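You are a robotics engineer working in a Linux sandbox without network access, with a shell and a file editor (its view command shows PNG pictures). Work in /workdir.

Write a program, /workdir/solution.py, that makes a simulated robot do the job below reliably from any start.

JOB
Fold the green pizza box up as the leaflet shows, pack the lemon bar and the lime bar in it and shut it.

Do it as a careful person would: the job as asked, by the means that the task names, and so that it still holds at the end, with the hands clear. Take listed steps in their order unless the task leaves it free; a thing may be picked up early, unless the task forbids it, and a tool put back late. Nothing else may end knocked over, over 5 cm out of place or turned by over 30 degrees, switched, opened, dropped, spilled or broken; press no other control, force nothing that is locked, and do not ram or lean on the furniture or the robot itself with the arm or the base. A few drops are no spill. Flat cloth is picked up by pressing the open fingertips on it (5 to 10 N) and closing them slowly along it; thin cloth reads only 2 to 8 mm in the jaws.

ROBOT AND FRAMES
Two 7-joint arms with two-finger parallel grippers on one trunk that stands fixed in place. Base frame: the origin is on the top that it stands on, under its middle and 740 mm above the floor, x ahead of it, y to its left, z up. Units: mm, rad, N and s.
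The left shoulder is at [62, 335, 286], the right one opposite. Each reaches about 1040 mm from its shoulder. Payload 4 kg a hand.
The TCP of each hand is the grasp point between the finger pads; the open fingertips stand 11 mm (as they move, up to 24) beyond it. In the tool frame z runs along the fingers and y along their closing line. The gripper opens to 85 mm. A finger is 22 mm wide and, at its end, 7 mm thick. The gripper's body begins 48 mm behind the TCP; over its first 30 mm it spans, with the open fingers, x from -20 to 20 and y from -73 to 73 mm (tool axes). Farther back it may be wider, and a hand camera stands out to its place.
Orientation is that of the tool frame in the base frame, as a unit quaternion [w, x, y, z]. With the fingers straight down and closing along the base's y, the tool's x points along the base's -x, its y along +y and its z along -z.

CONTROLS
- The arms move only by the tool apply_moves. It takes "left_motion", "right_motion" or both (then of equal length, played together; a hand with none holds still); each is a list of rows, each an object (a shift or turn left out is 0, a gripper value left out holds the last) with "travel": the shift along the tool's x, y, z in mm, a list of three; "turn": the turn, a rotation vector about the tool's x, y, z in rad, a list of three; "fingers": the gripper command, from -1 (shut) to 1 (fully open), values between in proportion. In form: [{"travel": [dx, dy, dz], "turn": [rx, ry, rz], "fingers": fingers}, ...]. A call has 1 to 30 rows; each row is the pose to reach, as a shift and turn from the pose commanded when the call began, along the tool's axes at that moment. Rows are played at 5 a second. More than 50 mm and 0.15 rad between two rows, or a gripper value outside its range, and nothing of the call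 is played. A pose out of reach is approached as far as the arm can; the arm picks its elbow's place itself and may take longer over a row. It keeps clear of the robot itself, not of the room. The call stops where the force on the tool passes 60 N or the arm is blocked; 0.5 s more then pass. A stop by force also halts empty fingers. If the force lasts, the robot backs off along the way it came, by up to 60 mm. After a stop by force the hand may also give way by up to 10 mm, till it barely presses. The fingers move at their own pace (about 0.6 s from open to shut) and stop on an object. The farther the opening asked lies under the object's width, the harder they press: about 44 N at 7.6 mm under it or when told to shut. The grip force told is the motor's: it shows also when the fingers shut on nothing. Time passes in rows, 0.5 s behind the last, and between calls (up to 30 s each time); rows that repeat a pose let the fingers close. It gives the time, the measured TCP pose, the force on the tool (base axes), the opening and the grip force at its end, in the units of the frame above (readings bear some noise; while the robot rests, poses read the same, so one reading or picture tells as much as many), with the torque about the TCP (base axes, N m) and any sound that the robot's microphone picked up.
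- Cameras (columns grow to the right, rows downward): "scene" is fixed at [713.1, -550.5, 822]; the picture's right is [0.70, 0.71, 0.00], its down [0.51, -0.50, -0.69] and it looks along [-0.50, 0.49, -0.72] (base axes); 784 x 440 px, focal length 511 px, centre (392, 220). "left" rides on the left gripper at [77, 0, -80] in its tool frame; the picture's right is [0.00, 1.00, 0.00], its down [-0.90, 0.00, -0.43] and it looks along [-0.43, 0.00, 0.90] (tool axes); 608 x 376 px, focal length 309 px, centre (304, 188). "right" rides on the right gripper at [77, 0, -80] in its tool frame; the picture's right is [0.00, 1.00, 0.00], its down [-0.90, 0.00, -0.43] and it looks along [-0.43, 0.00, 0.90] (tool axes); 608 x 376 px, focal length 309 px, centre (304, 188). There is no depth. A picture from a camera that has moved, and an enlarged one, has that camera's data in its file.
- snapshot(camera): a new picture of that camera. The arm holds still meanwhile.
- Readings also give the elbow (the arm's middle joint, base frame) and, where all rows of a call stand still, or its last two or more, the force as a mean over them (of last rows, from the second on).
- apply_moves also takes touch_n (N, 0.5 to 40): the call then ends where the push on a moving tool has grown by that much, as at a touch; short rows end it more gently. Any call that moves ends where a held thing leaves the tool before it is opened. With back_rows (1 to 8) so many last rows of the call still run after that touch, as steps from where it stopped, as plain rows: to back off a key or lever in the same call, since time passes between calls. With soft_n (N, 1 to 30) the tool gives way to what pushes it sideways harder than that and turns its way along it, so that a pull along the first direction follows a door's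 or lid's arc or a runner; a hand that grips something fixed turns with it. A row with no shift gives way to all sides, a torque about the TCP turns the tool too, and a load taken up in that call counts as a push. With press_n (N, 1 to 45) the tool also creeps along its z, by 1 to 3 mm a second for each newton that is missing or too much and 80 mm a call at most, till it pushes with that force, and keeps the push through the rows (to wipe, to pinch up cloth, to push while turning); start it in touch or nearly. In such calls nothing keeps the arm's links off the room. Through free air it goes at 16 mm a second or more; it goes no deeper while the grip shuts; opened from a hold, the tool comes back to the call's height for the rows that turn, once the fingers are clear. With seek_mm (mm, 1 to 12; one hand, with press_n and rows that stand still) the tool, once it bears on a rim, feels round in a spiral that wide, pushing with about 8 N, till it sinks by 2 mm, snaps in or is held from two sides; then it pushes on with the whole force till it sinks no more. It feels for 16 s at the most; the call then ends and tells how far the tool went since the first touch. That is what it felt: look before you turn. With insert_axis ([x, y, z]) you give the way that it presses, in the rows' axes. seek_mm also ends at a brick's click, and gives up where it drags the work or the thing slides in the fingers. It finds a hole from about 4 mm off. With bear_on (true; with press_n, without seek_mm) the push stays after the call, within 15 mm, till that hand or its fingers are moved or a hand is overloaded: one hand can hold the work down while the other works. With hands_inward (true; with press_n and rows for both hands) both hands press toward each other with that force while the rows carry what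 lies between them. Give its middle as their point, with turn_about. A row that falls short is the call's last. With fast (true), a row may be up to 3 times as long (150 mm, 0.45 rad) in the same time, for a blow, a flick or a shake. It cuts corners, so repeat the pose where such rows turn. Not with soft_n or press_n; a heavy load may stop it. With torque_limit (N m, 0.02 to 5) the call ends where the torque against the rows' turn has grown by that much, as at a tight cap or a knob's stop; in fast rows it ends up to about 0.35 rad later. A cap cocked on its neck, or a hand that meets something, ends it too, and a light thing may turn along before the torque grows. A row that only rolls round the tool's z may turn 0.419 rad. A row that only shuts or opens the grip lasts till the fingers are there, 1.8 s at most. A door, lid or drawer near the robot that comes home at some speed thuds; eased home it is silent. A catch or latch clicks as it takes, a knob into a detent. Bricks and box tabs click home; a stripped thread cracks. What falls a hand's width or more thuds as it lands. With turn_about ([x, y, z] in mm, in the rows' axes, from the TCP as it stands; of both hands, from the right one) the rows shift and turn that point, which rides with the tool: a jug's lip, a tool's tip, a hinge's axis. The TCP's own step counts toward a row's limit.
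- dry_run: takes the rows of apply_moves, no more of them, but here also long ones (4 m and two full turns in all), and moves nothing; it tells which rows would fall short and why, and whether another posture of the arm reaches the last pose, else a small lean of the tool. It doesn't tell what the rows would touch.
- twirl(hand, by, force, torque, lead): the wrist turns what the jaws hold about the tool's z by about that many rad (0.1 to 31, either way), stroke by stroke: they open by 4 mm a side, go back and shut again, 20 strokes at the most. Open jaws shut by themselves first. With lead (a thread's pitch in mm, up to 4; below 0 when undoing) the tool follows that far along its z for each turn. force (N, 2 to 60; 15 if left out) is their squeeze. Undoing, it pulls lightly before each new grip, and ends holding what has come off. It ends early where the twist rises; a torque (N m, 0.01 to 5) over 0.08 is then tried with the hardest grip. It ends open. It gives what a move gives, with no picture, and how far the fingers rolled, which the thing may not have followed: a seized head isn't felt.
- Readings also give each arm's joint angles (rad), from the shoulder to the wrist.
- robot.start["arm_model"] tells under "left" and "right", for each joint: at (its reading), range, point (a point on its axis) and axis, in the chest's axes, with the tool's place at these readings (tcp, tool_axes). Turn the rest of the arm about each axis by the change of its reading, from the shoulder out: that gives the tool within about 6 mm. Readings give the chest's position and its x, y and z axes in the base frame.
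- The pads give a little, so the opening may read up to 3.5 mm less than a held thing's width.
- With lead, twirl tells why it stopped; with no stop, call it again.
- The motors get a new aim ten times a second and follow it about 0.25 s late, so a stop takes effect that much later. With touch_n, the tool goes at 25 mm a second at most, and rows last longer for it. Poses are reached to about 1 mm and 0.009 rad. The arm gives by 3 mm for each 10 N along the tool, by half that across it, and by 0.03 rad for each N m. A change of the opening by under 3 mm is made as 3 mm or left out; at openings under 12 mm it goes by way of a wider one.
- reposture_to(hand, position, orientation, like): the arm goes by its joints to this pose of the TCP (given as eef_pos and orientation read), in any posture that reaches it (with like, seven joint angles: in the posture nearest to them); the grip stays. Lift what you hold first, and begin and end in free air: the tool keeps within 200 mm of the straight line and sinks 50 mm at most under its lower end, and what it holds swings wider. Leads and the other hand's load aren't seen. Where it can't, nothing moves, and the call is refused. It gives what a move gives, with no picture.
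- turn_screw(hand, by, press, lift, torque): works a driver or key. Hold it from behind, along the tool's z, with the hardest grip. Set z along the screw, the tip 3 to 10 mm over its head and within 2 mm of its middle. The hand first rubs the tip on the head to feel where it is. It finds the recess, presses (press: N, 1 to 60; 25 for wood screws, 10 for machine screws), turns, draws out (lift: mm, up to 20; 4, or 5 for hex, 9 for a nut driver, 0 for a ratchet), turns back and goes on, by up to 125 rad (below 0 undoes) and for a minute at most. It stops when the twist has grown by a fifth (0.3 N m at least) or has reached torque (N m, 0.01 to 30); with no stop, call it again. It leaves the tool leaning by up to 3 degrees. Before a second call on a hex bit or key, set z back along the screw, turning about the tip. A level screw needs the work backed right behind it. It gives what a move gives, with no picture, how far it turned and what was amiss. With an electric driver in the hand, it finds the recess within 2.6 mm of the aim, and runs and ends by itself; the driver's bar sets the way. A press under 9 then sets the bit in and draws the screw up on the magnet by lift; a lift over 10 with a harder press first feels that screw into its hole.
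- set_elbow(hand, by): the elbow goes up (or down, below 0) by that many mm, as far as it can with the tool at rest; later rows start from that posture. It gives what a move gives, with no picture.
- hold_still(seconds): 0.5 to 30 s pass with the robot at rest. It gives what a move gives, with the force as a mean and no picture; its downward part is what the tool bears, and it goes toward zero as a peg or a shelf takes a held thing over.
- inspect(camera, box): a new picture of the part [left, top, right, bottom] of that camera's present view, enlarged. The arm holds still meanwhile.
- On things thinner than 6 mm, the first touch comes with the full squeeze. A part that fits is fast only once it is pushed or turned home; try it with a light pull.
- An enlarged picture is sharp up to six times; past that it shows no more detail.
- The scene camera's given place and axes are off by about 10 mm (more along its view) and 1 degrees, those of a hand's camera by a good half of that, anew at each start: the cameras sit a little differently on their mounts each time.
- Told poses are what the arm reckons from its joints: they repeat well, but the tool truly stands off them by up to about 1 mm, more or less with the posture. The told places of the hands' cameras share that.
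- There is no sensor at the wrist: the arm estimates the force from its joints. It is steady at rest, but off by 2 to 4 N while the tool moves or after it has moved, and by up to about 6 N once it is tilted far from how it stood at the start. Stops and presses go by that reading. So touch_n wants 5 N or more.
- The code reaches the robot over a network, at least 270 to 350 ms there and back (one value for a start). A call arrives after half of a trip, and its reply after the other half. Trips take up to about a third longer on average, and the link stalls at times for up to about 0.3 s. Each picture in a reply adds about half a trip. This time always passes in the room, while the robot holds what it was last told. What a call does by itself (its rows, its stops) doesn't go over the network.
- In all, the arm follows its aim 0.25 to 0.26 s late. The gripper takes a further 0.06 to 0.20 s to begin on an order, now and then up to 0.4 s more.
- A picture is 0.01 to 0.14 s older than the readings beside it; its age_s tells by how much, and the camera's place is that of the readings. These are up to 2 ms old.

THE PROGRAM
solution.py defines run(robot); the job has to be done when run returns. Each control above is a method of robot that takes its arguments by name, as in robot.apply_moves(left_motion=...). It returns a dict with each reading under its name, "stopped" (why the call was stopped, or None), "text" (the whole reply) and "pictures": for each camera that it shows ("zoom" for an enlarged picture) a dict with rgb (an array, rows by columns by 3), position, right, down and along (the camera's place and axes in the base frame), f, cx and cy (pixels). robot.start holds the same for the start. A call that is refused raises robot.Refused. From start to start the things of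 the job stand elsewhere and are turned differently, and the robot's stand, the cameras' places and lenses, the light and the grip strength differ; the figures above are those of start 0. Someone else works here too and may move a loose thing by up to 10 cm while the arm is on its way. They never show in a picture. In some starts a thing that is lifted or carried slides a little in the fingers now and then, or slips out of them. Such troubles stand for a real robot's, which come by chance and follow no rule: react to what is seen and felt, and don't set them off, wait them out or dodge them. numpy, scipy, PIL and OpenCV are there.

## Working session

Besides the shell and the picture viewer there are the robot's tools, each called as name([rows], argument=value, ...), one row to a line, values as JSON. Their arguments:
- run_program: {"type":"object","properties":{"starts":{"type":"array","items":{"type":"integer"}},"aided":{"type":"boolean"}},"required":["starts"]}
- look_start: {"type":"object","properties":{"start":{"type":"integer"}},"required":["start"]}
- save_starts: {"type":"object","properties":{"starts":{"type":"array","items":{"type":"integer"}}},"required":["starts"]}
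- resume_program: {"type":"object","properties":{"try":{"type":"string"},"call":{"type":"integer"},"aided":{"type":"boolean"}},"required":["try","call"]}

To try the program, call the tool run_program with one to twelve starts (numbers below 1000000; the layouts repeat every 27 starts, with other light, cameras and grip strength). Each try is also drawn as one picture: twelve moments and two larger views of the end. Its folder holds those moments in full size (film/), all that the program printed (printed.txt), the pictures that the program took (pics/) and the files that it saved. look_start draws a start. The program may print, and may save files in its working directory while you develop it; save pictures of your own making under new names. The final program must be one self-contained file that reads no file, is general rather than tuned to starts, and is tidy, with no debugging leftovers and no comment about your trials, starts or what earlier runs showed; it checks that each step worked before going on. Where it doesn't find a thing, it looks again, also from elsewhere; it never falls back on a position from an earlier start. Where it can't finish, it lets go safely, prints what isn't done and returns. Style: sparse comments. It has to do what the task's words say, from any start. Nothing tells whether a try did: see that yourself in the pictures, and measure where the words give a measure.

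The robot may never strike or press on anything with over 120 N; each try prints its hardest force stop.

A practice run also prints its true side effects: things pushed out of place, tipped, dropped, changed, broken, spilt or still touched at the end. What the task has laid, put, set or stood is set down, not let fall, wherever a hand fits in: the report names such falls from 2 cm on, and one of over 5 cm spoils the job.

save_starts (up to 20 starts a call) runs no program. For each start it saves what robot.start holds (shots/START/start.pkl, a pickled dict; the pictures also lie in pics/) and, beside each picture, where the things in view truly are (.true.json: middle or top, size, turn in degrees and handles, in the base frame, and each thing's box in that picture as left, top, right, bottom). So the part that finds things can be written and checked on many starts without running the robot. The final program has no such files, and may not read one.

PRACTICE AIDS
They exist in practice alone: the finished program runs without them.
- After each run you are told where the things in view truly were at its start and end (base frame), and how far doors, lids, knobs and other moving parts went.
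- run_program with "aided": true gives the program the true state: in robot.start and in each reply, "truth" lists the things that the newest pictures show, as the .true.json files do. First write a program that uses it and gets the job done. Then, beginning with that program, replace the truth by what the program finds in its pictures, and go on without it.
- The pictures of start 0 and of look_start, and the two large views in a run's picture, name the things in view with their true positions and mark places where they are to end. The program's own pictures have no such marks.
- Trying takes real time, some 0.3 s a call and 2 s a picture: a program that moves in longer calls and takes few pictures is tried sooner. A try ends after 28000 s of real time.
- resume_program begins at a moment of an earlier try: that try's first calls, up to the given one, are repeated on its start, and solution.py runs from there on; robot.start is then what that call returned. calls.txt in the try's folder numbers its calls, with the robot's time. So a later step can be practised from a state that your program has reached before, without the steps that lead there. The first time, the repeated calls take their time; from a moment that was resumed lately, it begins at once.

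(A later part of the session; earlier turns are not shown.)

run_program(starts=[1109,1026,1029,1031,1043,1046,1047,1048,1050,1051,1052,1044], aided=true)

```text
start 1109: the program ran to its end; ended at 960 s after 521 calls; force stops 0; side effects: none; picture: runs/105_start1109/film.png
truly, at the start (base frame, mm): green pizza box middle [166.0, 53.0, 2.0], turned -17.0 degrees; lemon bar middle [26.0, -195.0, 10.0], turned 34.0 degrees; green pizza box inside top [166.0, 55.0, 3.0], turned -17.0 degrees; lime bar middle [173.0, -292.0, 10.0], turned -170.0 degrees; leaflet middle [440.0, 133.0, 133.0], turned -93.0 degrees; green pizza box right side middle [264.0, 24.0, 2.0], turned to -0.0 degrees (shut 90.0, open 0.0); green pizza box right front ear middle [233.0, -79.0, 2.0], turned to -0.0 degrees (shut 90.0, open 0.0); green pizza box right back ear middle [294.0, 127.0, 2.0], turned to 0.0 degrees (shut 90.0, open 0.0); green pizza box front wall middle [135.0, -49.0, 2.0], turned to -0.0 degrees (shut 90.0, open 0.0); loaf tin middle [495.0, -280.0, 35.0], turned -84.0 degrees; green pizza box wall top middle [127.0, -77.0, 2.0], turned to -0.0 degrees (shut 90.0, open 0.0); green pizza box inner wall middle [119.0, -104.0, 2.0], turned to 0.0 degrees (shut 90.0, open 0.0); green pizza box back wall middle [196.0, 156.0, 2.0], turned to -0.0 degrees (shut 90.0, open 0.0); green pizza box right lid wing middle [314.0, 231.0, 2.0], turned to 0.0 degrees (shut 90.0, open 0.0); green pizza box left side middle [68.0, 83.0, 2.0], turned to -0.0 degrees (shut 90.0, open 0.0); green pizza box lid middle [226.0, 254.0, 2.0], turned to 0.0 degrees (shut 90.0, open 0.0)
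truly, at the end (base frame, mm): green pizza box inside top [212.0, -96.0, 3.0], turned 0.0 degrees; green pizza box lid middle [212.0, -94.0, 50.0], turned to 91.3 degrees (shut 90.0, open 0.0); green pizza box back wall middle [213.0, -17.0, 27.0], turned to 90.5 degrees (shut 90.0, open 0.0); green pizza box left lid wing middle [139.0, -96.0, 30.0], turned to 87.9 degrees (shut 90.0, open 0.0); green pizza box left side middle [136.0, -98.0, 27.0], turned to 89.8 degrees (shut 90.0, open 0.0); green pizza box wall top middle [212.0, -177.0, 53.0], turned to 80.0 degrees (shut 90.0, open 0.0); green pizza box right lid wing middle [285.0, -97.0, 30.0], turned to 88.0 degrees (shut 90.0, open 0.0); green pizza box right side middle [289.0, -99.0, 27.0], turned to 90.3 degrees (shut 90.0, open 0.0); green pizza box lid flap middle [212.0, -165.0, 27.0], turned to 101.1 degrees (shut 90.0, open 0.0); green pizza box inner wall middle [212.0, -173.0, 29.0], turned to 99.1 degrees (shut 90.0, open 0.0); green pizza box front wall middle [212.0, -180.0, 27.0], turned to 89.5 degrees (shut 90.0, open 0.0); leaflet middle [440.0, 133.0, 133.0], turned -93.0 degrees; loaf tin middle [495.0, -280.0, 35.0], turned -84.0 degrees
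truly, parts that move: green pizza box right side turns from 90 (shut) to 0 (open) degrees: -0 at the start, -0.1 to 157.8 on the way, 90.3 at the end; green pizza box right front ear turns from 90 (shut) to 0 (open) degrees: -0 at the start, -67.8 to 156.6 on the way, 89.6 at the end; green pizza box right back ear turns from 90 (shut) to 0 (open) degrees: 0 at the start, -68.2 to 160.1 on the way, 91.3 at the end; green pizza box front wall turns from 90 (shut) to 0 (open) degrees: -0 at the start, -0.2 to 90.3 on the way, 89.5 at the end; green pizza box wall top turns from 90 (shut) to 0 (open) degrees: -0 at the start, -0.1 to 81.4 on the way, 80 at the end; green pizza box inner wall turns from 90 (shut) to 0 (open) degrees: 0 at the start, 0 to 105.6 on the way, 99.1 at the end; green pizza box back wall turns from 90 (shut) to 0 (open) degrees: -0 at the start, -4.3 to 90.5 on the way, 90.5 at the end; green pizza box right lid wing turns from 90 (shut) to 0 (open) degrees: 0 at the start, -0.1 to 102 on the way, 88 at the end
The box is folded, holds both bars and is shut.

start 1026: the program ran to its end; ended at 887 s after 459 calls; force stops 0; side effects: none; picture: runs/105_start1026/film.png
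truly, at the start (base frame, mm): green pizza box middle [149.0, -112.0, 2.0], turned -168.0 degrees; lemon bar middle [288.0, 205.0, 10.0], turned -160.0 degrees; green pizza box inside top [150.0, -113.0, 3.0], turned -168.0 degrees; lime bar middle [45.0, 204.0, 10.0], turned -53.0 degrees; green pizza box left side middle [249.0, -91.0, 2.0], turned to -0.0 degrees (shut 90.0, open 0.0); green pizza box left front ear middle [228.0, 14.0, 2.0], turned to -0.0 degrees (shut 90.0, open 0.0); green pizza box left back ear middle [271.0, -195.0, 2.0], turned to 0.0 degrees (shut 90.0, open 0.0); green pizza box front wall middle [128.0, -6.0, 2.0], turned to -0.0 degrees (shut 90.0, open 0.0); green pizza box wall top middle [122.0, 22.0, 2.0], turned to -0.0 degrees (shut 90.0, open 0.0); green pizza box inner wall middle [116.0, 50.0, 2.0], turned to 0.0 degrees (shut 90.0, open 0.0); green pizza box back wall middle [171.0, -217.0, 2.0], turned to -0.0 degrees (shut 90.0, open 0.0); green pizza box left lid wing middle [282.0, -301.0, 2.0], turned to 0.0 degrees (shut 90.0, open 0.0); green pizza box lid middle [192.0, -317.0, 2.0], turned to 0.0 degrees (shut 90.0, open 0.0); green pizza box right side middle [49.0, -132.0, 2.0], turned to -0.0 degrees (shut 90.0, open 0.0)
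truly, at the end (base frame, mm): green pizza box middle [309.0, 4.0, 2.0], turned 166.0 degrees; green pizza box inside top [309.0, 2.0, 3.0], turned 166.0 degrees; green pizza box lid middle [308.0, 0.0, 50.0], turned to 91.2 degrees (shut 90.0, open 0.0); green pizza box back wall middle [290.0, -75.0, 27.0], turned to 90.5 degrees (shut 90.0, open 0.0); green pizza box left lid wing middle [379.0, -15.0, 31.0], turned to 88.1 degrees (shut 90.0, open 0.0); green pizza box left side middle [383.0, -14.0, 27.0], turned to 91.1 degrees (shut 90.0, open 0.0); green pizza box wall top middle [328.0, 80.0, 53.0], turned to 79.7 degrees (shut 90.0, open 0.0); green pizza box right lid wing middle [238.0, 20.0, 31.0], turned to 87.9 degrees (shut 90.0, open 0.0); green pizza box right side middle [235.0, 22.0, 27.0], turned to 89.6 degrees (shut 90.0, open 0.0); green pizza box lid flap middle [325.0, 69.0, 28.0], turned to 100.7 degrees (shut 90.0, open 0.0); green pizza box inner wall middle [327.0, 77.0, 29.0], turned to 99.3 degrees (shut 90.0, open 0.0); green pizza box front wall middle [329.0, 84.0, 27.0], turned to 89.5 degrees (shut 90.0, open 0.0); green pizza box right front ear middle [282.0, 92.0, 27.0], turned to 89.6 degrees (shut 90.0, open 0.0)
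truly, parts that move: green pizza box left side turns from 90 (shut) to 0 (open) degrees: -0 at the start, -0.1 to 158.6 on the way, 91.1 at the end; green pizza box left front ear turns from 90 (shut) to 0 (open) degrees: -0 at the start, -70.9 to 158.3 on the way, 89.6 at the end; green pizza box left back ear turns from 90 (shut) to 0 (open) degrees: 0 at the start, -70.9 to 158.7 on the way, 90.6 at the end; green pizza box front wall turns from 90 (shut) to 0 (open) degrees: -0 at the start, -0.2 to 90 on the way, 89.5 at the end; green pizza box wall top turns from 90 (shut) to 0 (open) degrees: -0 at the start, -0 to 81 on the way, 79.7 at the end; green pizza box inner wall turns from 90 (shut) to 0 (open) degrees: 0 at the start, 0 to 107.8 on the way, 99.3 at the end; green pizza box back wall turns from 90 (shut) to 0 (open) degrees: -0 at the start, -3.5 to 90.5 on the way, 90.5 at the end; green pizza box left lid wing turns from 90 (shut) to 0 (open) degrees: 0 at the start, -0.1 to 106.5 on the way, 88.1 at the end
The box is folded, holds both bars and is shut.

start 1029: the program ran to its end; ended at 955 s after 507 calls; force stops 0; side effects: none; picture: runs/105_start1029/film.png
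truly, at the start (base frame, mm): green pizza box middle [202.0, -124.0, 2.0], turned -158.0 degrees; lemon bar middle [236.0, 179.0, 10.0], turned -165.0 degrees; green pizza box inside top [203.0, -126.0, 3.0], turned -158.0 degrees; lime bar middle [-1.0, 116.0, 10.0], turned -96.0 degrees; green pizza box left back ear middle [337.0, -185.0, 2.0], turned to 0.0 degrees (shut 90.0, open 0.0); green pizza box left side middle [297.0, -86.0, 2.0], turned to -0.0 degrees (shut 90.0, open 0.0); green pizza box left lid wing middle [368.0, -287.0, 2.0], turned to 0.0 degrees (shut 90.0, open 0.0); green pizza box back wall middle [243.0, -224.0, 2.0], turned to -0.0 degrees (shut 90.0, open 0.0); green pizza box lid middle [282.0, -318.0, 2.0], turned to -0.0 degrees (shut 90.0, open 0.0); green pizza box left front ear middle [256.0, 14.0, 2.0], turned to -0.0 degrees (shut 90.0, open 0.0); green pizza box lid flap middle [318.0, -408.0, 2.0], turned to 0.0 degrees (shut 90.0, open 0.0); green pizza box front wall middle [162.0, -25.0, 2.0], turned to -0.0 degrees (shut 90.0, open 0.0); green pizza box right back ear middle [148.0, -262.0, 2.0], turned to 0.0 degrees (shut 90.0, open 0.0)
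truly, at the end (base frame, mm): green pizza box inside top [212.0, 93.0, 3.0], turned -179.0 degrees; green pizza box back wall middle [213.0, 13.0, 27.0], turned to 90.5 degrees (shut 90.0, open 0.0); green pizza box lid middle [212.0, 90.0, 50.0], turned to 91.3 degrees (shut 90.0, open 0.0); green pizza box left lid wing middle [285.0, 94.0, 30.0], turned to 87.9 degrees (shut 90.0, open 0.0); green pizza box left side middle [289.0, 96.0, 27.0], turned to 89.8 degrees (shut 90.0, open 0.0); green pizza box right lid wing middle [139.0, 92.0, 30.0], turned to 88.0 degrees (shut 90.0, open 0.0); green pizza box right side middle [135.0, 94.0, 27.0], turned to 89.9 degrees (shut 90.0, open 0.0); green pizza box wall top middle [211.0, 173.0, 53.0], turned to 80.4 degrees (shut 90.0, open 0.0); green pizza box lid flap middle [211.0, 162.0, 27.0], turned to 101.4 degrees (shut 90.0, open 0.0); green pizza box inner wall middle [211.0, 170.0, 28.0], turned to 98.7 degrees (shut 90.0, open 0.0); green pizza box front wall middle [211.0, 177.0, 27.0], turned to 89.5 degrees (shut 90.0, open 0.0)
truly, parts that move: green pizza box left back ear turns from 90 (shut) to 0 (open) degrees: 0 at the start, -66.8 to 157.9 on the way, 90.3 at the end; green pizza box left side turns from 90 (shut) to 0 (open) degrees: -0 at the start, -0.1 to 157.4 on the way, 89.8 at the end; green pizza box left lid wing turns from 90 (shut) to 0 (open) degrees: 0 at the start, -0.1 to 101.9 on the way, 87.9 at the end; green pizza box back wall turns from 90 (shut) to 0 (open) degrees: -0 at the start, -2.8 to 90.5 on the way, 90.5 at the end; green pizza box lid turns from 90 (shut) to 0 (open) degrees: -0 at the start, -0.8 to 91.3 on the way, 91.3 at the end; green pizza box left front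 ear turns from 90 (shut) to 0 (open) degrees: -0 at the start, -66.9 to 158.4 on the way, 89.6 at the end; green pizza box lid flap turns from 90 (shut) to 0 (open) degrees: 0 at the start, -0.1 to 172 on the way, 101.4 at the end; green pizza box front wall turns from 90 (shut) to 0 (open) degrees: -0 at the start, -0.3 to 90.5 on the way, 89.5 at the end
The box is folded, holds both bars and is shut.

start 1031: the program ran to its end; ended at 1170 s after 663 calls; force stops 0; side effects: none; picture: runs/105_start1031/film.png
truly, at the start (base frame, mm): green pizza box middle [50.0, 179.0, 2.0], turned 5.0 degrees; lemon bar middle [18.0, -181.0, 10.0], turned 175.0 degrees; green pizza box inside top [50.0, 180.0, 3.0], turned 5.0 degrees; lime bar middle [272.0, -172.0, 10.0], turned 82.0 degrees; loaf tin middle [445.0, -230.0, 35.0], turned -84.0 degrees; leaflet middle [343.0, 239.0, 133.0], turned -86.0 degrees; green pizza box right side middle [152.0, 187.0, 2.0], turned to -0.0 degrees (shut 90.0, open 0.0); green pizza box right front ear middle [161.0, 80.0, 2.0], turned to -0.0 degrees (shut 90.0, open 0.0); green pizza box right back ear middle [143.0, 294.0, 2.0], turned to 0.0 degrees (shut 90.0, open 0.0)
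truly, at the end (base frame, mm): green pizza box middle [178.0, -45.0, 2.0], turned 12.0 degrees; lemon bar middle [172.0, -1.0, 13.0], turned -77.0 degrees; green pizza box inside top [178.0, -43.0, 3.0], turned 12.0 degrees; lime bar middle [379.0, -61.0, 10.0], turned 90.0 degrees; green pizza box right side middle [253.0, -28.0, 27.0], turned to 89.9 degrees (shut 90.0, open 0.0); green pizza box wall top middle [195.0, -121.0, 53.0], turned to 78.5 degrees (shut 90.0, open 0.0); loaf tin middle [445.0, -231.0, 35.0], turned -84.0 degrees; green pizza box inner wall middle [194.0, -118.0, 29.0], turned to 100.5 degrees (shut 90.0, open 0.0); green pizza box front wall middle [195.0, -125.0, 27.0], turned to 89.6 degrees (shut 90.0, open 0.0); green pizza box right back ear middle [209.0, 40.0, 27.0], turned to 93.1 degrees (shut 90.0, open 0.0); green pizza box back wall middle [156.0, 55.0, 18.0], turned to 39.0 degrees (shut 90.0, open 0.0); green pizza box left side middle [104.0, -61.0, 27.0], turned to 91.4 degrees (shut 90.0, open 0.0); green pizza box left back ear middle [115.0, 22.0, 26.0], turned to 89.0 degrees (shut 90.0, open 0.0); leaflet middle [343.0, 239.0, 133.0], turned -86.0 degrees; green pizza box lid middle [140.0, 132.0, 82.0], turned to -0.2 degrees (shut 90.0, open 0.0); green pizza box lid flap middle [130.0, 175.0, 144.0], turned to 98.7 degrees (shut 90.0, open 0.0)
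truly, parts that move: green pizza box right side turns from 90 (shut) to 0 (open) degrees: -0 at the start, -0.1 to 155.5 on the way, 89.9 at the end; green pizza box right front ear turns from 90 (shut) to 0 (open) degrees: -0 at the start, -60.9 to 161.6 on the way, 89.6 at the end; green pizza box right back ear turns from 90 (shut) to 0 (open) degrees: 0 at the start, -60.8 to 162.4 on the way, 93.1 at the end; green pizza box front wall turns from 90 (shut) to 0 (open) degrees: -0 at the start, -0.1 to 90.2 on the way, 89.6 at the end; green pizza box back wall turns from 90 (shut) to 0 (open) degrees: -0 at the start, -2.9 to 89.7 on the way, 39 at the end; green pizza box wall top turns from 90 (shut) to 0 (open) degrees: -0 at the start, -0 to 80.6 on the way, 78.5 at the end; green pizza box inner wall turns from 90 (shut) to 0 (open) degrees: 0 at the start, 0 to 109.6 on the way, 100.5 at the end; green pizza box right lid wing turns from 90 (shut) to 0 (open) degrees: 0 at the start, -0.1 to 100.4 on the way, 57.3 at the end
Stopped: packing the bars does not work
Not done: packing the bars, bringing the lid down, shutting the lid

start 1043: the program ran to its end; ended at 1034 s after 558 calls; force stops 0; side effects: none; picture: runs/105_start1043/film.png
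truly, at the start (base frame, mm): green pizza box middle [187.0, 111.0, 2.0], turned -3.0 degrees; lemon bar middle [45.0, -147.0, 10.0], turned 51.0 degrees; green pizza box inside top [188.0, 112.0, 3.0], turned -3.0 degrees; lime bar middle [212.0, -126.0, 10.0], turned 83.0 degrees; loaf tin middle [445.0, -230.0, 35.0], turned -84.0 degrees; leaflet middle [428.0, 165.0, 133.0], turned -89.0 degrees; green pizza box right back ear middle [294.0, 212.0, 2.0], turned to 0.0 degrees (shut 90.0, open 0.0); green pizza box right side middle [289.0, 106.0, 2.0], turned to -0.0 degrees (shut 90.0, open 0.0); green pizza box right lid wing middle [289.0, 319.0, 2.0], turned to 0.0 degrees (shut 90.0, open 0.0); green pizza box right front ear middle [284.0, -2.0, 2.0], turned to -0.0 degrees (shut 90.0, open 0.0); green pizza box back wall middle [193.0, 218.0, 2.0], turned to -0.0 degrees (shut 90.0, open 0.0); green pizza box lid middle [198.0, 320.0, 2.0], turned to 0.0 degrees (shut 90.0, open 0.0); green pizza box inner wall middle [179.0, -54.0, 2.0], turned to 0.0 degrees (shut 90.0, open 0.0); green pizza box front wall middle [182.0, 4.0, 2.0], turned to -0.0 degrees (shut 90.0, open 0.0); green pizza box wall top middle [181.0, -25.0, 2.0], turned to -0.0 degrees (shut 90.0, open 0.0)
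truly, at the end (base frame, mm): green pizza box middle [180.0, -95.0, 2.0], turned -1.0 degrees; green pizza box inside top [180.0, -94.0, 3.0], turned -1.0 degrees; green pizza box lid middle [180.0, -91.0, 50.0], turned to 91.2 degrees (shut 90.0, open 0.0); green pizza box back wall middle [181.0, -14.0, 27.0], turned to 90.5 degrees (shut 90.0, open 0.0); green pizza box left lid wing middle [107.0, -93.0, 30.0], turned to 87.9 degrees (shut 90.0, open 0.0); green pizza box right lid wing middle [253.0, -94.0, 30.0], turned to 87.9 degrees (shut 90.0, open 0.0); green pizza box left side middle [103.0, -95.0, 27.0], turned to 89.4 degrees (shut 90.0, open 0.0); green pizza box right side middle [257.0, -96.0, 27.0], turned to 89.6 degrees (shut 90.0, open 0.0); green pizza box wall top middle [179.0, -174.0, 53.0], turned to 79.1 degrees (shut 90.0, open 0.0); green pizza box inner wall middle [179.0, -170.0, 29.0], turned to 99.9 degrees (shut 90.0, open 0.0); green pizza box front wall middle [179.0, -177.0, 27.0], turned to 89.6 degrees (shut 90.0, open 0.0); green pizza box right front ear middle [227.0, -174.0, 27.0], turned to 89.6 degrees (shut 90.0, open 0.0); loaf tin middle [445.0, -230.0, 35.0], turned -84.0 degrees; leaflet middle [429.0, 165.0, 133.0], turned -90.0 degrees
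truly, parts that move: green pizza box right back ear turns from 90 (shut) to 0 (open) degrees: 0 at the start, -67.5 to 159.7 on the way, 90.9 at the end; green pizza box right side turns from 90 (shut) to 0 (open) degrees: -0 at the start, -0.1 to 157.6 on the way, 89.6 at the end; green pizza box right lid wing turns from 90 (shut) to 0 (open) degrees: 0 at the start, -0.1 to 104.8 on the way, 87.9 at the end; green pizza box right front ear turns from 90 (shut) to 0 (open) degrees: -0 at the start, -67.5 to 154.4 on the way, 89.6 at the end; green pizza box back wall turns from 90 (shut) to 0 (open) degrees: -0 at the start, -3 to 90.5 on the way, 90.5 at the end; green pizza box lid turns from 90 (shut) to 0 (open) degrees: 0 at the start, -0.8 to 91.2 on the way, 91.2 at the end; green pizza box inner wall turns from 90 (shut) to 0 (open) degrees: 0 at the start, 0 to 105.9 on the way, 99.9 at the end; green pizza box front wall turns from 90 (shut) to 0 (open) degrees: -0 at the start, -0.1 to 90.5 on the way, 89.6 at the end
The box is folded, holds both bars and is shut.

start 1046: the program ran to its end; ended at 898 s after 451 calls; force stops 0; side effects: none; picture: runs/105_start1046/film.png
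truly, at the start (base frame, mm): green pizza box middle [87.0, -158.0, 2.0], turned -171.0 degrees; lemon bar middle [287.0, 126.0, 10.0], turned -17.0 degrees; green pizza box inside top [87.0, -160.0, 3.0], turned -171.0 degrees; lime bar middle [170.0, 142.0, 10.0], turned -85.0 degrees; green pizza box left lid wing middle [211.0, -354.0, 2.0], turned to 0.0 degrees (shut 90.0, open 0.0); green pizza box left back ear middle [204.0, -248.0, 2.0], turned to 0.0 degrees (shut 90.0, open 0.0); green pizza box lid flap middle [135.0, -461.0, 2.0], turned to 0.0 degrees (shut 90.0, open 0.0); green pizza box lid middle [119.0, -365.0, 2.0], turned to 0.0 degrees (shut 90.0, open 0.0)
truly, at the end (base frame, mm): green pizza box inside top [261.0, -39.0, 3.0], turned 156.0 degrees; green pizza box lid middle [260.0, -42.0, 50.0], turned to 91.7 degrees (shut 90.0, open 0.0); green pizza box wall top middle [293.0, 34.0, 53.0], turned to 80.0 degrees (shut 90.0, open 0.0); green pizza box right lid wing middle [194.0, -10.0, 30.0], turned to 88.0 degrees (shut 90.0, open 0.0); green pizza box right side middle [192.0, -7.0, 27.0], turned to 89.9 degrees (shut 90.0, open 0.0); green pizza box inner wall middle [292.0, 31.0, 29.0], turned to 99.1 degrees (shut 90.0, open 0.0); green pizza box lid flap middle [289.0, 24.0, 26.0], turned to 101.4 degrees (shut 90.0, open 0.0); green pizza box front wall middle [295.0, 37.0, 27.0], turned to 89.5 degrees (shut 90.0, open 0.0); green pizza box left lid wing middle [328.0, -69.0, 30.0], turned to 88.1 degrees (shut 90.0, open 0.0); green pizza box right back ear middle [186.0, -90.0, 27.0], turned to 90.0 degrees (shut 90.0, open 0.0); green pizza box back wall middle [229.0, -112.0, 27.0], turned to 90.5 degrees (shut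 90.0, open 0.0); green pizza box left side middle [331.0, -68.0, 27.0], turned to 91.0 degrees (shut 90.0, open 0.0)
truly, parts that move: green pizza box left lid wing turns from 90 (shut) to 0 (open) degrees: 0 at the start, 0 to 102.9 on the way, 88.1 at the end; green pizza box left back ear turns from 90 (shut) to 0 (open) degrees: 0 at the start, -65 to 155.2 on the way, 90 at the end; green pizza box lid flap turns from 90 (shut) to 0 (open) degrees: 0 at the start, 0 to 172 on the way, 101.4 at the end; green pizza box lid turns from 90 (shut) to 0 (open) degrees: 0 at the start, -0.7 to 91.7 on the way, 91.7 at the end; green pizza box inner wall turns from 90 (shut) to 0 (open) degrees: 0 at the start, 0 to 103.6 on the way, 99.1 at the end; green pizza box left front ear turns from 90 (shut) to 0 (open) degrees: -0 at the start, -65.1 to 159.3 on the way, 89.6 at the end; green pizza box left side turns from 90 (shut) to 0 (open) degrees: -0 at the start, -0 to 156.8 on the way, 91 at the end; green pizza box back wall turns from 90 (shut) to 0 (open) degrees: -0 at the start, -4.7 to 90.5 on the way, 90.5 at the end
The box is folded, holds both bars and is shut.

start 1047: the program ran to its end; ended at 862 s after 466 calls; force stops 0; side effects: none; picture: runs/105_start1047/film.png
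truly, at the start (base frame, mm): green pizza box middle [222.0, 272.0, 2.0], turned 170.0 degrees; lemon bar middle [161.0, 528.0, 10.0], turned -73.0 degrees; green pizza box inside top [222.0, 270.0, 3.0], turned 170.0 degrees; lime bar middle [30.0, 652.0, 10.0], turned 30.0 degrees; green pizza box left lid wing middle [275.0, 46.0, 2.0], turned to 0.0 degrees (shut 90.0, open 0.0); green pizza box left back ear middle [304.0, 148.0, 2.0], turned to 0.0 degrees (shut 90.0, open 0.0); green pizza box lid middle [185.0, 66.0, 2.0], turned to 0.0 degrees (shut 90.0, open 0.0); green pizza box lid flap middle [167.0, -30.0, 2.0], turned to 0.0 degrees (shut 90.0, open 0.0); green pizza box back wall middle [203.0, 166.0, 2.0], turned to -0.0 degrees (shut 90.0, open 0.0); green pizza box left side middle [323.0, 253.0, 2.0], turned to -0.0 degrees (shut 90.0, open 0.0); green pizza box right lid wing middle [94.0, 79.0, 2.0], turned to 0.0 degrees (shut 90.0, open 0.0); loaf tin middle [-245.0, 630.0, 35.0], turned 96.0 degrees; green pizza box right front ear middle [141.0, 396.0, 2.0], turned to -0.0 degrees (shut 90.0, open 0.0); green pizza box right back ear middle [103.0, 185.0, 2.0], turned to 0.0 degrees (shut 90.0, open 0.0)
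truly, at the end (base frame, mm): green pizza box inside top [224.0, 91.0, 3.0], turned 178.0 degrees; green pizza box back wall middle [221.0, 12.0, 27.0], turned to 90.5 degrees (shut 90.0, open 0.0); green pizza box lid middle [224.0, 89.0, 50.0], turned to 91.1 degrees (shut 90.0, open 0.0); green pizza box left lid wing middle [297.0, 88.0, 31.0], turned to 88.1 degrees (shut 90.0, open 0.0); green pizza box left side middle [300.0, 90.0, 27.0], turned to 91.1 degrees (shut 90.0, open 0.0); green pizza box right lid wing middle [151.0, 94.0, 31.0], turned to 87.9 degrees (shut 90.0, open 0.0); green pizza box right side middle [147.0, 96.0, 27.0], turned to 89.4 degrees (shut 90.0, open 0.0); green pizza box wall top middle [227.0, 172.0, 53.0], turned to 79.8 degrees (shut 90.0, open 0.0); green pizza box lid flap middle [227.0, 160.0, 28.0], turned to 100.5 degrees (shut 90.0, open 0.0); green pizza box inner wall middle [227.0, 168.0, 29.0], turned to 99.3 degrees (shut 90.0, open 0.0); green pizza box front wall middle [228.0, 175.0, 27.0], turned to 89.5 degrees (shut 90.0, open 0.0); green pizza box right front ear middle [180.0, 173.0, 27.0], turned to 89.6 degrees (shut 90.0, open 0.0)
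truly, parts that move: green pizza box left lid wing turns from 90 (shut) to 0 (open) degrees: 0 at the start, -0.1 to 105 on the way, 88.1 at the end; green pizza box left back ear turns from 90 (shut) to 0 (open) degrees: 0 at the start, -66.9 to 158.6 on the way, 90.2 at the end; green pizza box lid turns from 90 (shut) to 0 (open) degrees: 0 at the start, -0.7 to 91.1 on the way, 91.1 at the end; green pizza box lid flap turns from 90 (shut) to 0 (open) degrees: 0 at the start, -0.1 to 170.9 on the way, 100.5 at the end; green pizza box back wall turns from 90 (shut) to 0 (open) degrees: -0 at the start, -3.5 to 90.5 on the way, 90.5 at the end; green pizza box left side turns from 90 (shut) to 0 (open) degrees: -0 at the start, -0 to 157.4 on the way, 91.1 at the end; green pizza box right lid wing turns from 90 (shut) to 0 (open) degrees: 0 at the start, -0.1 to 98.7 on the way, 87.9 at the end; green pizza box right front ear turns from 90 (shut) to 0 (open) degrees: -0 at the start, -56.6 to 155.8 on the way, 89.6 at the end
The box is folded, holds both bars and is shut.

start 1048: the program ran to its end; ended at 894 s after 461 calls; force stops 0; side effects: none; picture: runs/105_start1048/film.png
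truly, at the start (base frame, mm): green pizza box middle [215.0, -148.0, 2.0], turned -174.0 degrees; lemon bar middle [206.0, 187.0, 10.0], turned -61.0 degrees; green pizza box inside top [215.0, -150.0, 3.0], turned -174.0 degrees; lime bar middle [199.0, 90.0, 10.0], turned 93.0 degrees; green pizza box left back ear middle [328.0, -243.0, 2.0], turned to 0.0 degrees (shut 90.0, open 0.0); green pizza box left lid wing middle [329.0, -349.0, 2.0], turned to 0.0 degrees (shut 90.0, open 0.0); green pizza box left side middle [316.0, -137.0, 2.0], turned to -0.0 degrees (shut 90.0, open 0.0); green pizza box left front ear middle [304.0, -30.0, 2.0], turned to -0.0 degrees (shut 90.0, open 0.0); green pizza box back wall middle [227.0, -255.0, 2.0], turned to -0.0 degrees (shut 90.0, open 0.0); green pizza box lid middle [238.0, -356.0, 2.0], turned to 0.0 degrees (shut 90.0, open 0.0); green pizza box inner wall middle [197.0, 15.0, 2.0], turned to -0.0 degrees (shut 90.0, open 0.0); green pizza box wall top middle [200.0, -13.0, 2.0], turned to -0.0 degrees (shut 90.0, open 0.0); green pizza box lid flap middle [248.0, -453.0, 2.0], turned to 0.0 degrees (shut 90.0, open 0.0); green pizza box front wall middle [203.0, -42.0, 2.0], turned to -0.0 degrees (shut 90.0, open 0.0); green pizza box right lid wing middle [147.0, -370.0, 2.0], turned to 0.0 degrees (shut 90.0, open 0.0); green pizza box right back ear middle [125.0, -266.0, 2.0], turned to 0.0 degrees (shut 90.0, open 0.0)
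truly, at the end (base frame, mm): green pizza box middle [225.0, 29.0, 2.0], turned -180.0 degrees; green pizza box inside top [225.0, 27.0, 3.0], turned -180.0 degrees; green pizza box left lid wing middle [298.0, 28.0, 30.0], turned to 88.1 degrees (shut 90.0, open 0.0); green pizza box right lid wing middle [153.0, 26.0, 30.0], turned to 88.0 degrees (shut 90.0, open 0.0); green pizza box left side middle [302.0, 30.0, 27.0], turned to 90.7 degrees (shut 90.0, open 0.0); green pizza box right side middle [149.0, 28.0, 27.0], turned to 90.3 degrees (shut 90.0, open 0.0); green pizza box lid middle [225.0, 24.0, 50.0], turned to 91.2 degrees (shut 90.0, open 0.0); green pizza box wall top middle [225.0, 107.0, 53.0], turned to 79.8 degrees (shut 90.0, open 0.0); green pizza box back wall middle [226.0, -52.0, 27.0], turned to 90.5 degrees (shut 90.0, open 0.0); green pizza box lid flap middle [225.0, 96.0, 28.0], turned to 101.3 degrees (shut 90.0, open 0.0); green pizza box inner wall middle [225.0, 104.0, 29.0], turned to 99.2 degrees (shut 90.0, open 0.0); green pizza box front wall middle [225.0, 111.0, 27.0], turned to 89.5 degrees (shut 90.0, open 0.0); leaflet middle [-158.0, -298.0, 133.0], turned 97.0 degrees
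truly, parts that move: green pizza box left back ear turns from 90 (shut) to 0 (open) degrees: 0 at the start, -71.7 to 155.4 on the way, 90 at the end; green pizza box left lid wing turns from 90 (shut) to 0 (open) degrees: 0 at the start, -0.1 to 104.6 on the way, 88.1 at the end; green pizza box left side turns from 90 (shut) to 0 (open) degrees: -0 at the start, -0.1 to 158.8 on the way, 90.7 at the end; green pizza box left front ear turns from 90 (shut) to 0 (open) degrees: -0 at the start, -71.7 to 158.4 on the way, 89.6 at the end; green pizza box back wall turns from 90 (shut) to 0 (open) degrees: -0 at the start, -3 to 90.5 on the way, 90.5 at the end; green pizza box lid turns from 90 (shut) to 0 (open) degrees: 0 at the start, -0.8 to 91.2 on the way, 91.2 at the end; green pizza box inner wall turns from 90 (shut) to 0 (open) degrees: -0 at the start, -0 to 111.7 on the way, 99.2 at the end; green pizza box wall top turns from 90 (shut) to 0 (open) degrees: -0 at the start, -0.1 to 80.9 on the way, 79.8 at the end
The box is folded, holds both bars and is shut.

start 1050: the program ran to its end; ended at 870 s after 472 calls; force stops 0; side effects: none; picture: runs/105_start1050/film.png
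truly, at the start (base frame, mm): green pizza box middle [232.0, -163.0, 2.0], turned 179.0 degrees; lemon bar middle [255.0, 114.0, 10.0], turned 42.0 degrees; green pizza box inside top [232.0, -165.0, 3.0], turned 179.0 degrees; lime bar middle [124.0, 127.0, 10.0], turned -9.0 degrees; green pizza box left front ear middle [335.0, -57.0, 2.0], turned to -0.0 degrees (shut 90.0, open 0.0); green pizza box left back ear middle [333.0, -271.0, 2.0], turned to 0.0 degrees (shut 90.0, open 0.0); green pizza box left side middle [334.0, -164.0, 2.0], turned to -0.0 degrees (shut 90.0, open 0.0); green pizza box left lid wing middle [322.0, -377.0, 2.0], turned to 0.0 degrees (shut 90.0, open 0.0); green pizza box inner wall middle [234.0, 2.0, 2.0], turned to 0.0 degrees (shut 90.0, open 0.0); green pizza box back wall middle [231.0, -270.0, 2.0], turned to -0.0 degrees (shut 90.0, open 0.0); green pizza box wall top middle [234.0, -27.0, 2.0], turned to -0.0 degrees (shut 90.0, open 0.0); green pizza box lid middle [230.0, -372.0, 2.0], turned to 0.0 degrees (shut 90.0, open 0.0); green pizza box front wall middle [233.0, -56.0, 2.0], turned to -0.0 degrees (shut 90.0, open 0.0); green pizza box right back ear middle [129.0, -269.0, 2.0], turned to 0.0 degrees (shut 90.0, open 0.0); green pizza box lid flap middle [229.0, -470.0, 2.0], turned to 0.0 degrees (shut 90.0, open 0.0); green pizza box right lid wing middle [138.0, -375.0, 2.0], turned to 0.0 degrees (shut 90.0, open 0.0)
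truly, at the end (base frame, mm): green pizza box inside top [262.0, 70.0, 3.0], turned 178.0 degrees; green pizza box lid middle [262.0, 67.0, 50.0], turned to 91.4 degrees (shut 90.0, open 0.0); green pizza box left lid wing middle [335.0, 67.0, 30.0], turned to 88.0 degrees (shut 90.0, open 0.0); green pizza box wall top middle [264.0, 150.0, 53.0], turned to 79.5 degrees (shut 90.0, open 0.0); green pizza box left side middle [338.0, 69.0, 27.0], turned to 90.1 degrees (shut 90.0, open 0.0); green pizza box back wall middle [259.0, -10.0, 27.0], turned to 90.5 degrees (shut 90.0, open 0.0); green pizza box lid flap middle [264.0, 138.0, 27.0], turned to 101.2 degrees (shut 90.0, open 0.0); green pizza box inner wall middle [264.0, 146.0, 29.0], turned to 99.5 degrees (shut 90.0, open 0.0); green pizza box front wall middle [264.0, 153.0, 27.0], turned to 89.5 degrees (shut 90.0, open 0.0); green pizza box right lid wing middle [189.0, 72.0, 30.0], turned to 87.9 degrees (shut 90.0, open 0.0); green pizza box right side middle [185.0, 74.0, 27.0], turned to 89.8 degrees (shut 90.0, open 0.0)
truly, parts that move: green pizza box left front ear turns from 90 (shut) to 0 (open) degrees: -0 at the start, -65.6 to 158.3 on the way, 89.6 at the end; green pizza box left back ear turns from 90 (shut) to 0 (open) degrees: 0 at the start, -68.5 to 155.8 on the way, 90 at the end; green pizza box left side turns from 90 (shut) to 0 (open) degrees: -0 at the start, -0.1 to 157.8 on the way, 90.1 at the end; green pizza box left lid wing turns from 90 (shut) to 0 (open) degrees: 0 at the start, -0.1 to 102.3 on the way, 88 at the end; green pizza box inner wall turns from 90 (shut) to 0 (open) degrees: 0 at the start, 0 to 108.9 on the way, 99.5 at the end; green pizza box back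 wall turns from 90 (shut) to 0 (open) degrees: -0 at the start, -4.2 to 90.5 on the way, 90.5 at the end; green pizza box wall top turns from 90 (shut) to 0 (open) degrees: -0 at the start, -0.1 to 80.2 on the way, 79.5 at the end; green pizza box lid turns from 90 (shut) to 0 (open) degrees: 0 at the start, -1 to 91.4 on the way, 91.4 at the end
The box is folded, holds both bars and is shut.

start 1051: the program ran to its end; ended at 898 s after 495 calls; force stops 0; side effects: none; picture: runs/105_start1051/film.png
truly, at the start (base frame, mm): green pizza box middle [148.0, -166.0, 2.0], turned -165.0 degrees; lemon bar middle [259.0, 112.0, 10.0], turned 108.0 degrees; green pizza box inside top [149.0, -168.0, 3.0], turned -165.0 degrees; lime bar middle [202.0, 260.0, 10.0], turned 86.0 degrees; green pizza box left back ear middle [274.0, -244.0, 2.0], turned to 0.0 degrees (shut 90.0, open 0.0); green pizza box left lid wing middle [291.0, -348.0, 2.0], turned to 0.0 degrees (shut 90.0, open 0.0); green pizza box left side middle [247.0, -140.0, 2.0], turned to -0.0 degrees (shut 90.0, open 0.0); green pizza box left front ear middle [220.0, -36.0, 2.0], turned to -0.0 degrees (shut 90.0, open 0.0); green pizza box lid middle [202.0, -369.0, 2.0], turned to 0.0 degrees (shut 90.0, open 0.0)
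truly, at the end (base frame, mm): green pizza box inside top [216.0, 93.0, 3.0], turned 180.0 degrees; green pizza box back wall middle [216.0, 13.0, 27.0], turned to 90.5 degrees (shut 90.0, open 0.0); green pizza box lid middle [216.0, 90.0, 50.0], turned to 91.8 degrees (shut 90.0, open 0.0); green pizza box left lid wing middle [289.0, 93.0, 30.0], turned to 88.0 degrees (shut 90.0, open 0.0); green pizza box left side middle [293.0, 95.0, 27.0], turned to 89.9 degrees (shut 90.0, open 0.0); green pizza box right lid wing middle [143.0, 93.0, 30.0], turned to 88.0 degrees (shut 90.0, open 0.0); green pizza box right side middle [139.0, 95.0, 27.0], turned to 89.8 degrees (shut 90.0, open 0.0); green pizza box wall top middle [216.0, 173.0, 53.0], turned to 80.0 degrees (shut 90.0, open 0.0); green pizza box inner wall middle [216.0, 169.0, 29.0], turned to 99.1 degrees (shut 90.0, open 0.0); green pizza box front wall middle [216.0, 177.0, 27.0], turned to 89.5 degrees (shut 90.0, open 0.0); green pizza box right front ear middle [169.0, 173.0, 27.0], turned to 89.6 degrees (shut 90.0, open 0.0)
truly, parts that move: green pizza box left back ear turns from 90 (shut) to 0 (open) degrees: 0 at the start, -70.3 to 157.7 on the way, 90 at the end; green pizza box left lid wing turns from 90 (shut) to 0 (open) degrees: 0 at the start, -0.1 to 104.8 on the way, 88 at the end; green pizza box left side turns from 90 (shut) to 0 (open) degrees: -0 at the start, -0.1 to 158.4 on the way, 89.9 at the end; green pizza box left front ear turns from 90 (shut) to 0 (open) degrees: -0 at the start, -70.3 to 157.9 on the way, 89.6 at the end; green pizza box lid turns from 90 (shut) to 0 (open) degrees: 0 at the start, -0.7 to 91.8 on the way, 91.8 at the end; green pizza box inner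 wall turns from 90 (shut) to 0 (open) degrees: 0 at the start, 0 to 112.2 on the way, 99.1 at the end; green pizza box back wall turns from 90 (shut) to 0 (open) degrees: -0 at the start, -3.1 to 90.5 on the way, 90.5 at the end; green pizza box right side turns from 90 (shut) to 0 (open) degrees: -0 at the start, -0 to 153.7 on the way, 89.8 at the end
The box is folded, holds both bars and is shut.

start 1052: the program ran to its end; ended at 842 s after 448 calls; force stops 0; side effects: none; picture: runs/105_start1052/film.png
truly, at the start (base frame, mm): green pizza box middle [203.0, -123.0, 2.0], turned 179.0 degrees; lemon bar middle [242.0, 140.0, 10.0], turned -119.0 degrees; green pizza box inside top [203.0, -125.0, 3.0], turned 179.0 degrees; lime bar middle [19.0, 144.0, 10.0], turned 160.0 degrees; green pizza box left back ear middle [303.0, -231.0, 2.0], turned to 0.0 degrees (shut 90.0, open 0.0); green pizza box left front ear middle [307.0, -17.0, 2.0], turned to -0.0 degrees (shut 90.0, open 0.0); green pizza box left lid wing middle [291.0, -337.0, 2.0], turned to 0.0 degrees (shut 90.0, open 0.0); green pizza box left side middle [305.0, -125.0, 2.0], turned to -0.0 degrees (shut 90.0, open 0.0); green pizza box inner wall middle [206.0, 42.0, 2.0], turned to 0.0 degrees (shut 90.0, open 0.0); green pizza box lid middle [200.0, -332.0, 2.0], turned to 0.0 degrees (shut 90.0, open 0.0); green pizza box back wall middle [201.0, -230.0, 2.0], turned to -0.0 degrees (shut 90.0, open 0.0); green pizza box wall top middle [205.0, 13.0, 2.0], turned to -0.0 degrees (shut 90.0, open 0.0); green pizza box front wall middle [205.0, -16.0, 2.0], turned to -0.0 degrees (shut 90.0, open 0.0); green pizza box lid flap middle [198.0, -429.0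, 2.0], turned to 0.0 degrees (shut 90.0, open 0.0)
truly, at the end (base frame, mm): green pizza box inside top [211.0, 93.0, 3.0], turned -179.0 degrees; green pizza box back wall middle [213.0, 13.0, 27.0], turned to 90.5 degrees (shut 90.0, open 0.0); green pizza box lid middle [211.0, 90.0, 50.0], turned to 91.5 degrees (shut 90.0, open 0.0); green pizza box left lid wing middle [284.0, 94.0, 30.0], turned to 88.0 degrees (shut 90.0, open 0.0); green pizza box left side middle [288.0, 96.0, 27.0], turned to 89.9 degrees (shut 90.0, open 0.0); green pizza box right lid wing middle [139.0, 91.0, 30.0], turned to 87.9 degrees (shut 90.0, open 0.0); green pizza box right side middle [135.0, 93.0, 27.0], turned to 89.8 degrees (shut 90.0, open 0.0); green pizza box wall top middle [209.0, 173.0, 53.0], turned to 80.0 degrees (shut 90.0, open 0.0); green pizza box inner wall middle [210.0, 169.0, 29.0], turned to 99.0 degrees (shut 90.0, open 0.0); green pizza box front wall middle [209.0, 176.0, 27.0], turned to 89.5 degrees (shut 90.0, open 0.0); green pizza box right front ear middle [162.0, 172.0, 27.0], turned to 89.6 degrees (shut 90.0, open 0.0)
truly, parts that move: green pizza box left back ear turns from 90 (shut) to 0 (open) degrees: 0 at the start, -71.9 to 154.9 on the way, 90 at the end; green pizza box left front ear turns from 90 (shut) to 0 (open) degrees: -0 at the start, -71.9 to 156.6 on the way, 89.6 at the end; green pizza box left lid wing turns from 90 (shut) to 0 (open) degrees: 0 at the start, -0.1 to 102.6 on the way, 88 at the end; green pizza box left side turns from 90 (shut) to 0 (open) degrees: -0 at the start, -0.1 to 158.9 on the way, 89.9 at the end; green pizza box inner wall turns from 90 (shut) to 0 (open) degrees: 0 at the start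, 0 to 114.9 on the way, 99 at the end; green pizza box lid turns from 90 (shut) to 0 (open) degrees: 0 at the start, -0.8 to 91.5 on the way, 91.5 at the end; green pizza box back wall turns from 90 (shut) to 0 (open) degrees: -0 at the start, -3.1 to 90.5 on the way, 90.5 at the end; green pizza box wall top turns from 90 (shut) to 0 (open) degrees: -0 at the start, -0 to 81.4 on the way, 80 at the end
The box is folded, holds both bars and is shut.

start 1044: the program ran to its end; ended at 902 s after 476 calls; force stops 0; side effects: none; picture: runs/105_start1044/film.png
truly, at the start (base frame, mm): green pizza box middle [167.0, 1.0, 2.0], turned 12.0 degrees; lemon bar middle [-5.0, -216.0, 10.0], turned -19.0 degrees; green pizza box inside top [167.0, 2.0, 3.0], turned 12.0 degrees; lime bar middle [181.0, -254.0, 10.0], turned -12.0 degrees; green pizza box right front ear middle [289.0, -84.0, 2.0], turned to -0.0 degrees (shut 90.0, open 0.0); green pizza box right side middle [268.0, 21.0, 2.0], turned to -0.0 degrees (shut 90.0, open 0.0); leaflet middle [440.0, 198.0, 133.0], turned -100.0 degrees; green pizza box front wall middle [189.0, -104.0, 2.0], turned to -0.0 degrees (shut 90.0, open 0.0); green pizza box wall top middle [195.0, -133.0, 2.0], turned to -0.0 degrees (shut 90.0, open 0.0); green pizza box inner wall middle [200.0, -161.0, 2.0], turned to 0.0 degrees (shut 90.0, open 0.0); green pizza box right back ear middle [246.0, 126.0, 2.0], turned to 0.0 degrees (shut 90.0, open 0.0); loaf tin middle [495.0, -280.0, 35.0], turned -84.0 degrees; green pizza box back wall middle [146.0, 106.0, 2.0], turned to -0.0 degrees (shut 90.0, open 0.0); green pizza box left front ear middle [89.0, -125.0, 2.0], turned to -0.0 degrees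 (shut 90.0, open 0.0); green pizza box left side middle [67.0, -20.0, 2.0], turned to -0.0 degrees (shut 90.0, open 0.0); green pizza box left back ear middle [46.0, 85.0, 2.0], turned to 0.0 degrees (shut 90.0, open 0.0)
truly, at the end (base frame, mm): green pizza box lid middle [197.0, -92.0, 50.0], turned to 91.1 degrees (shut 90.0, open 0.0); green pizza box back wall middle [197.0, -15.0, 27.0], turned to 90.5 degrees (shut 90.0, open 0.0); green pizza box left lid wing middle [125.0, -95.0, 31.0], turned to 87.9 degrees (shut 90.0, open 0.0); green pizza box left side middle [121.0, -97.0, 27.0], turned to 89.4 degrees (shut 90.0, open 0.0); green pizza box right lid wing middle [270.0, -95.0, 31.0], turned to 88.1 degrees (shut 90.0, open 0.0); green pizza box wall top middle [198.0, -175.0, 53.0], turned to 79.1 degrees (shut 90.0, open 0.0); green pizza box right side middle [273.0, -96.0, 27.0], turned to 91.2 degrees (shut 90.0, open 0.0); green pizza box inner wall middle [198.0, -172.0, 29.0], turned to 99.9 degrees (shut 90.0, open 0.0); green pizza box front wall middle [198.0, -179.0, 27.0], turned to 89.6 degrees (shut 90.0, open 0.0); leaflet middle [440.0, 198.0, 133.0], turned -100.0 degrees; loaf tin middle [495.0, -280.0, 35.0], turned -84.0 degrees
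truly, parts that move: green pizza box right front ear turns from 90 (shut) to 0 (open) degrees: -0 at the start, -68.3 to 156.6 on the way, 89.6 at the end; green pizza box right side turns from 90 (shut) to 0 (open) degrees: -0 at the start, -0 to 157.7 on the way, 91.2 at the end; green pizza box front wall turns from 90 (shut) to 0 (open) degrees: -0 at the start, -0.2 to 90 on the way, 89.6 at the end; green pizza box wall top turns from 90 (shut) to 0 (open) degrees: -0 at the start, -0 to 80.6 on the way, 79.1 at the end; green pizza box inner wall turns from 90 (shut) to 0 (open) degrees: 0 at the start, 0 to 107.5 on the way, 99.9 at the end; green pizza box right back ear turns from 90 (shut) to 0 (open) degrees: 0 at the start, -68.2 to 157.3 on the way, 90 at the end; green pizza box back wall turns from 90 (shut) to 0 (open) degrees: -0 at the start, -4.1 to 90.5 on the way, 90.5 at the end; green pizza box left front ear turns from 90 (shut) to 0 (open) degrees: -0 at the start, -50.3 to 154.3 on the way, 89.6 at the end
The box is folded, holds both bars and is shut.
```

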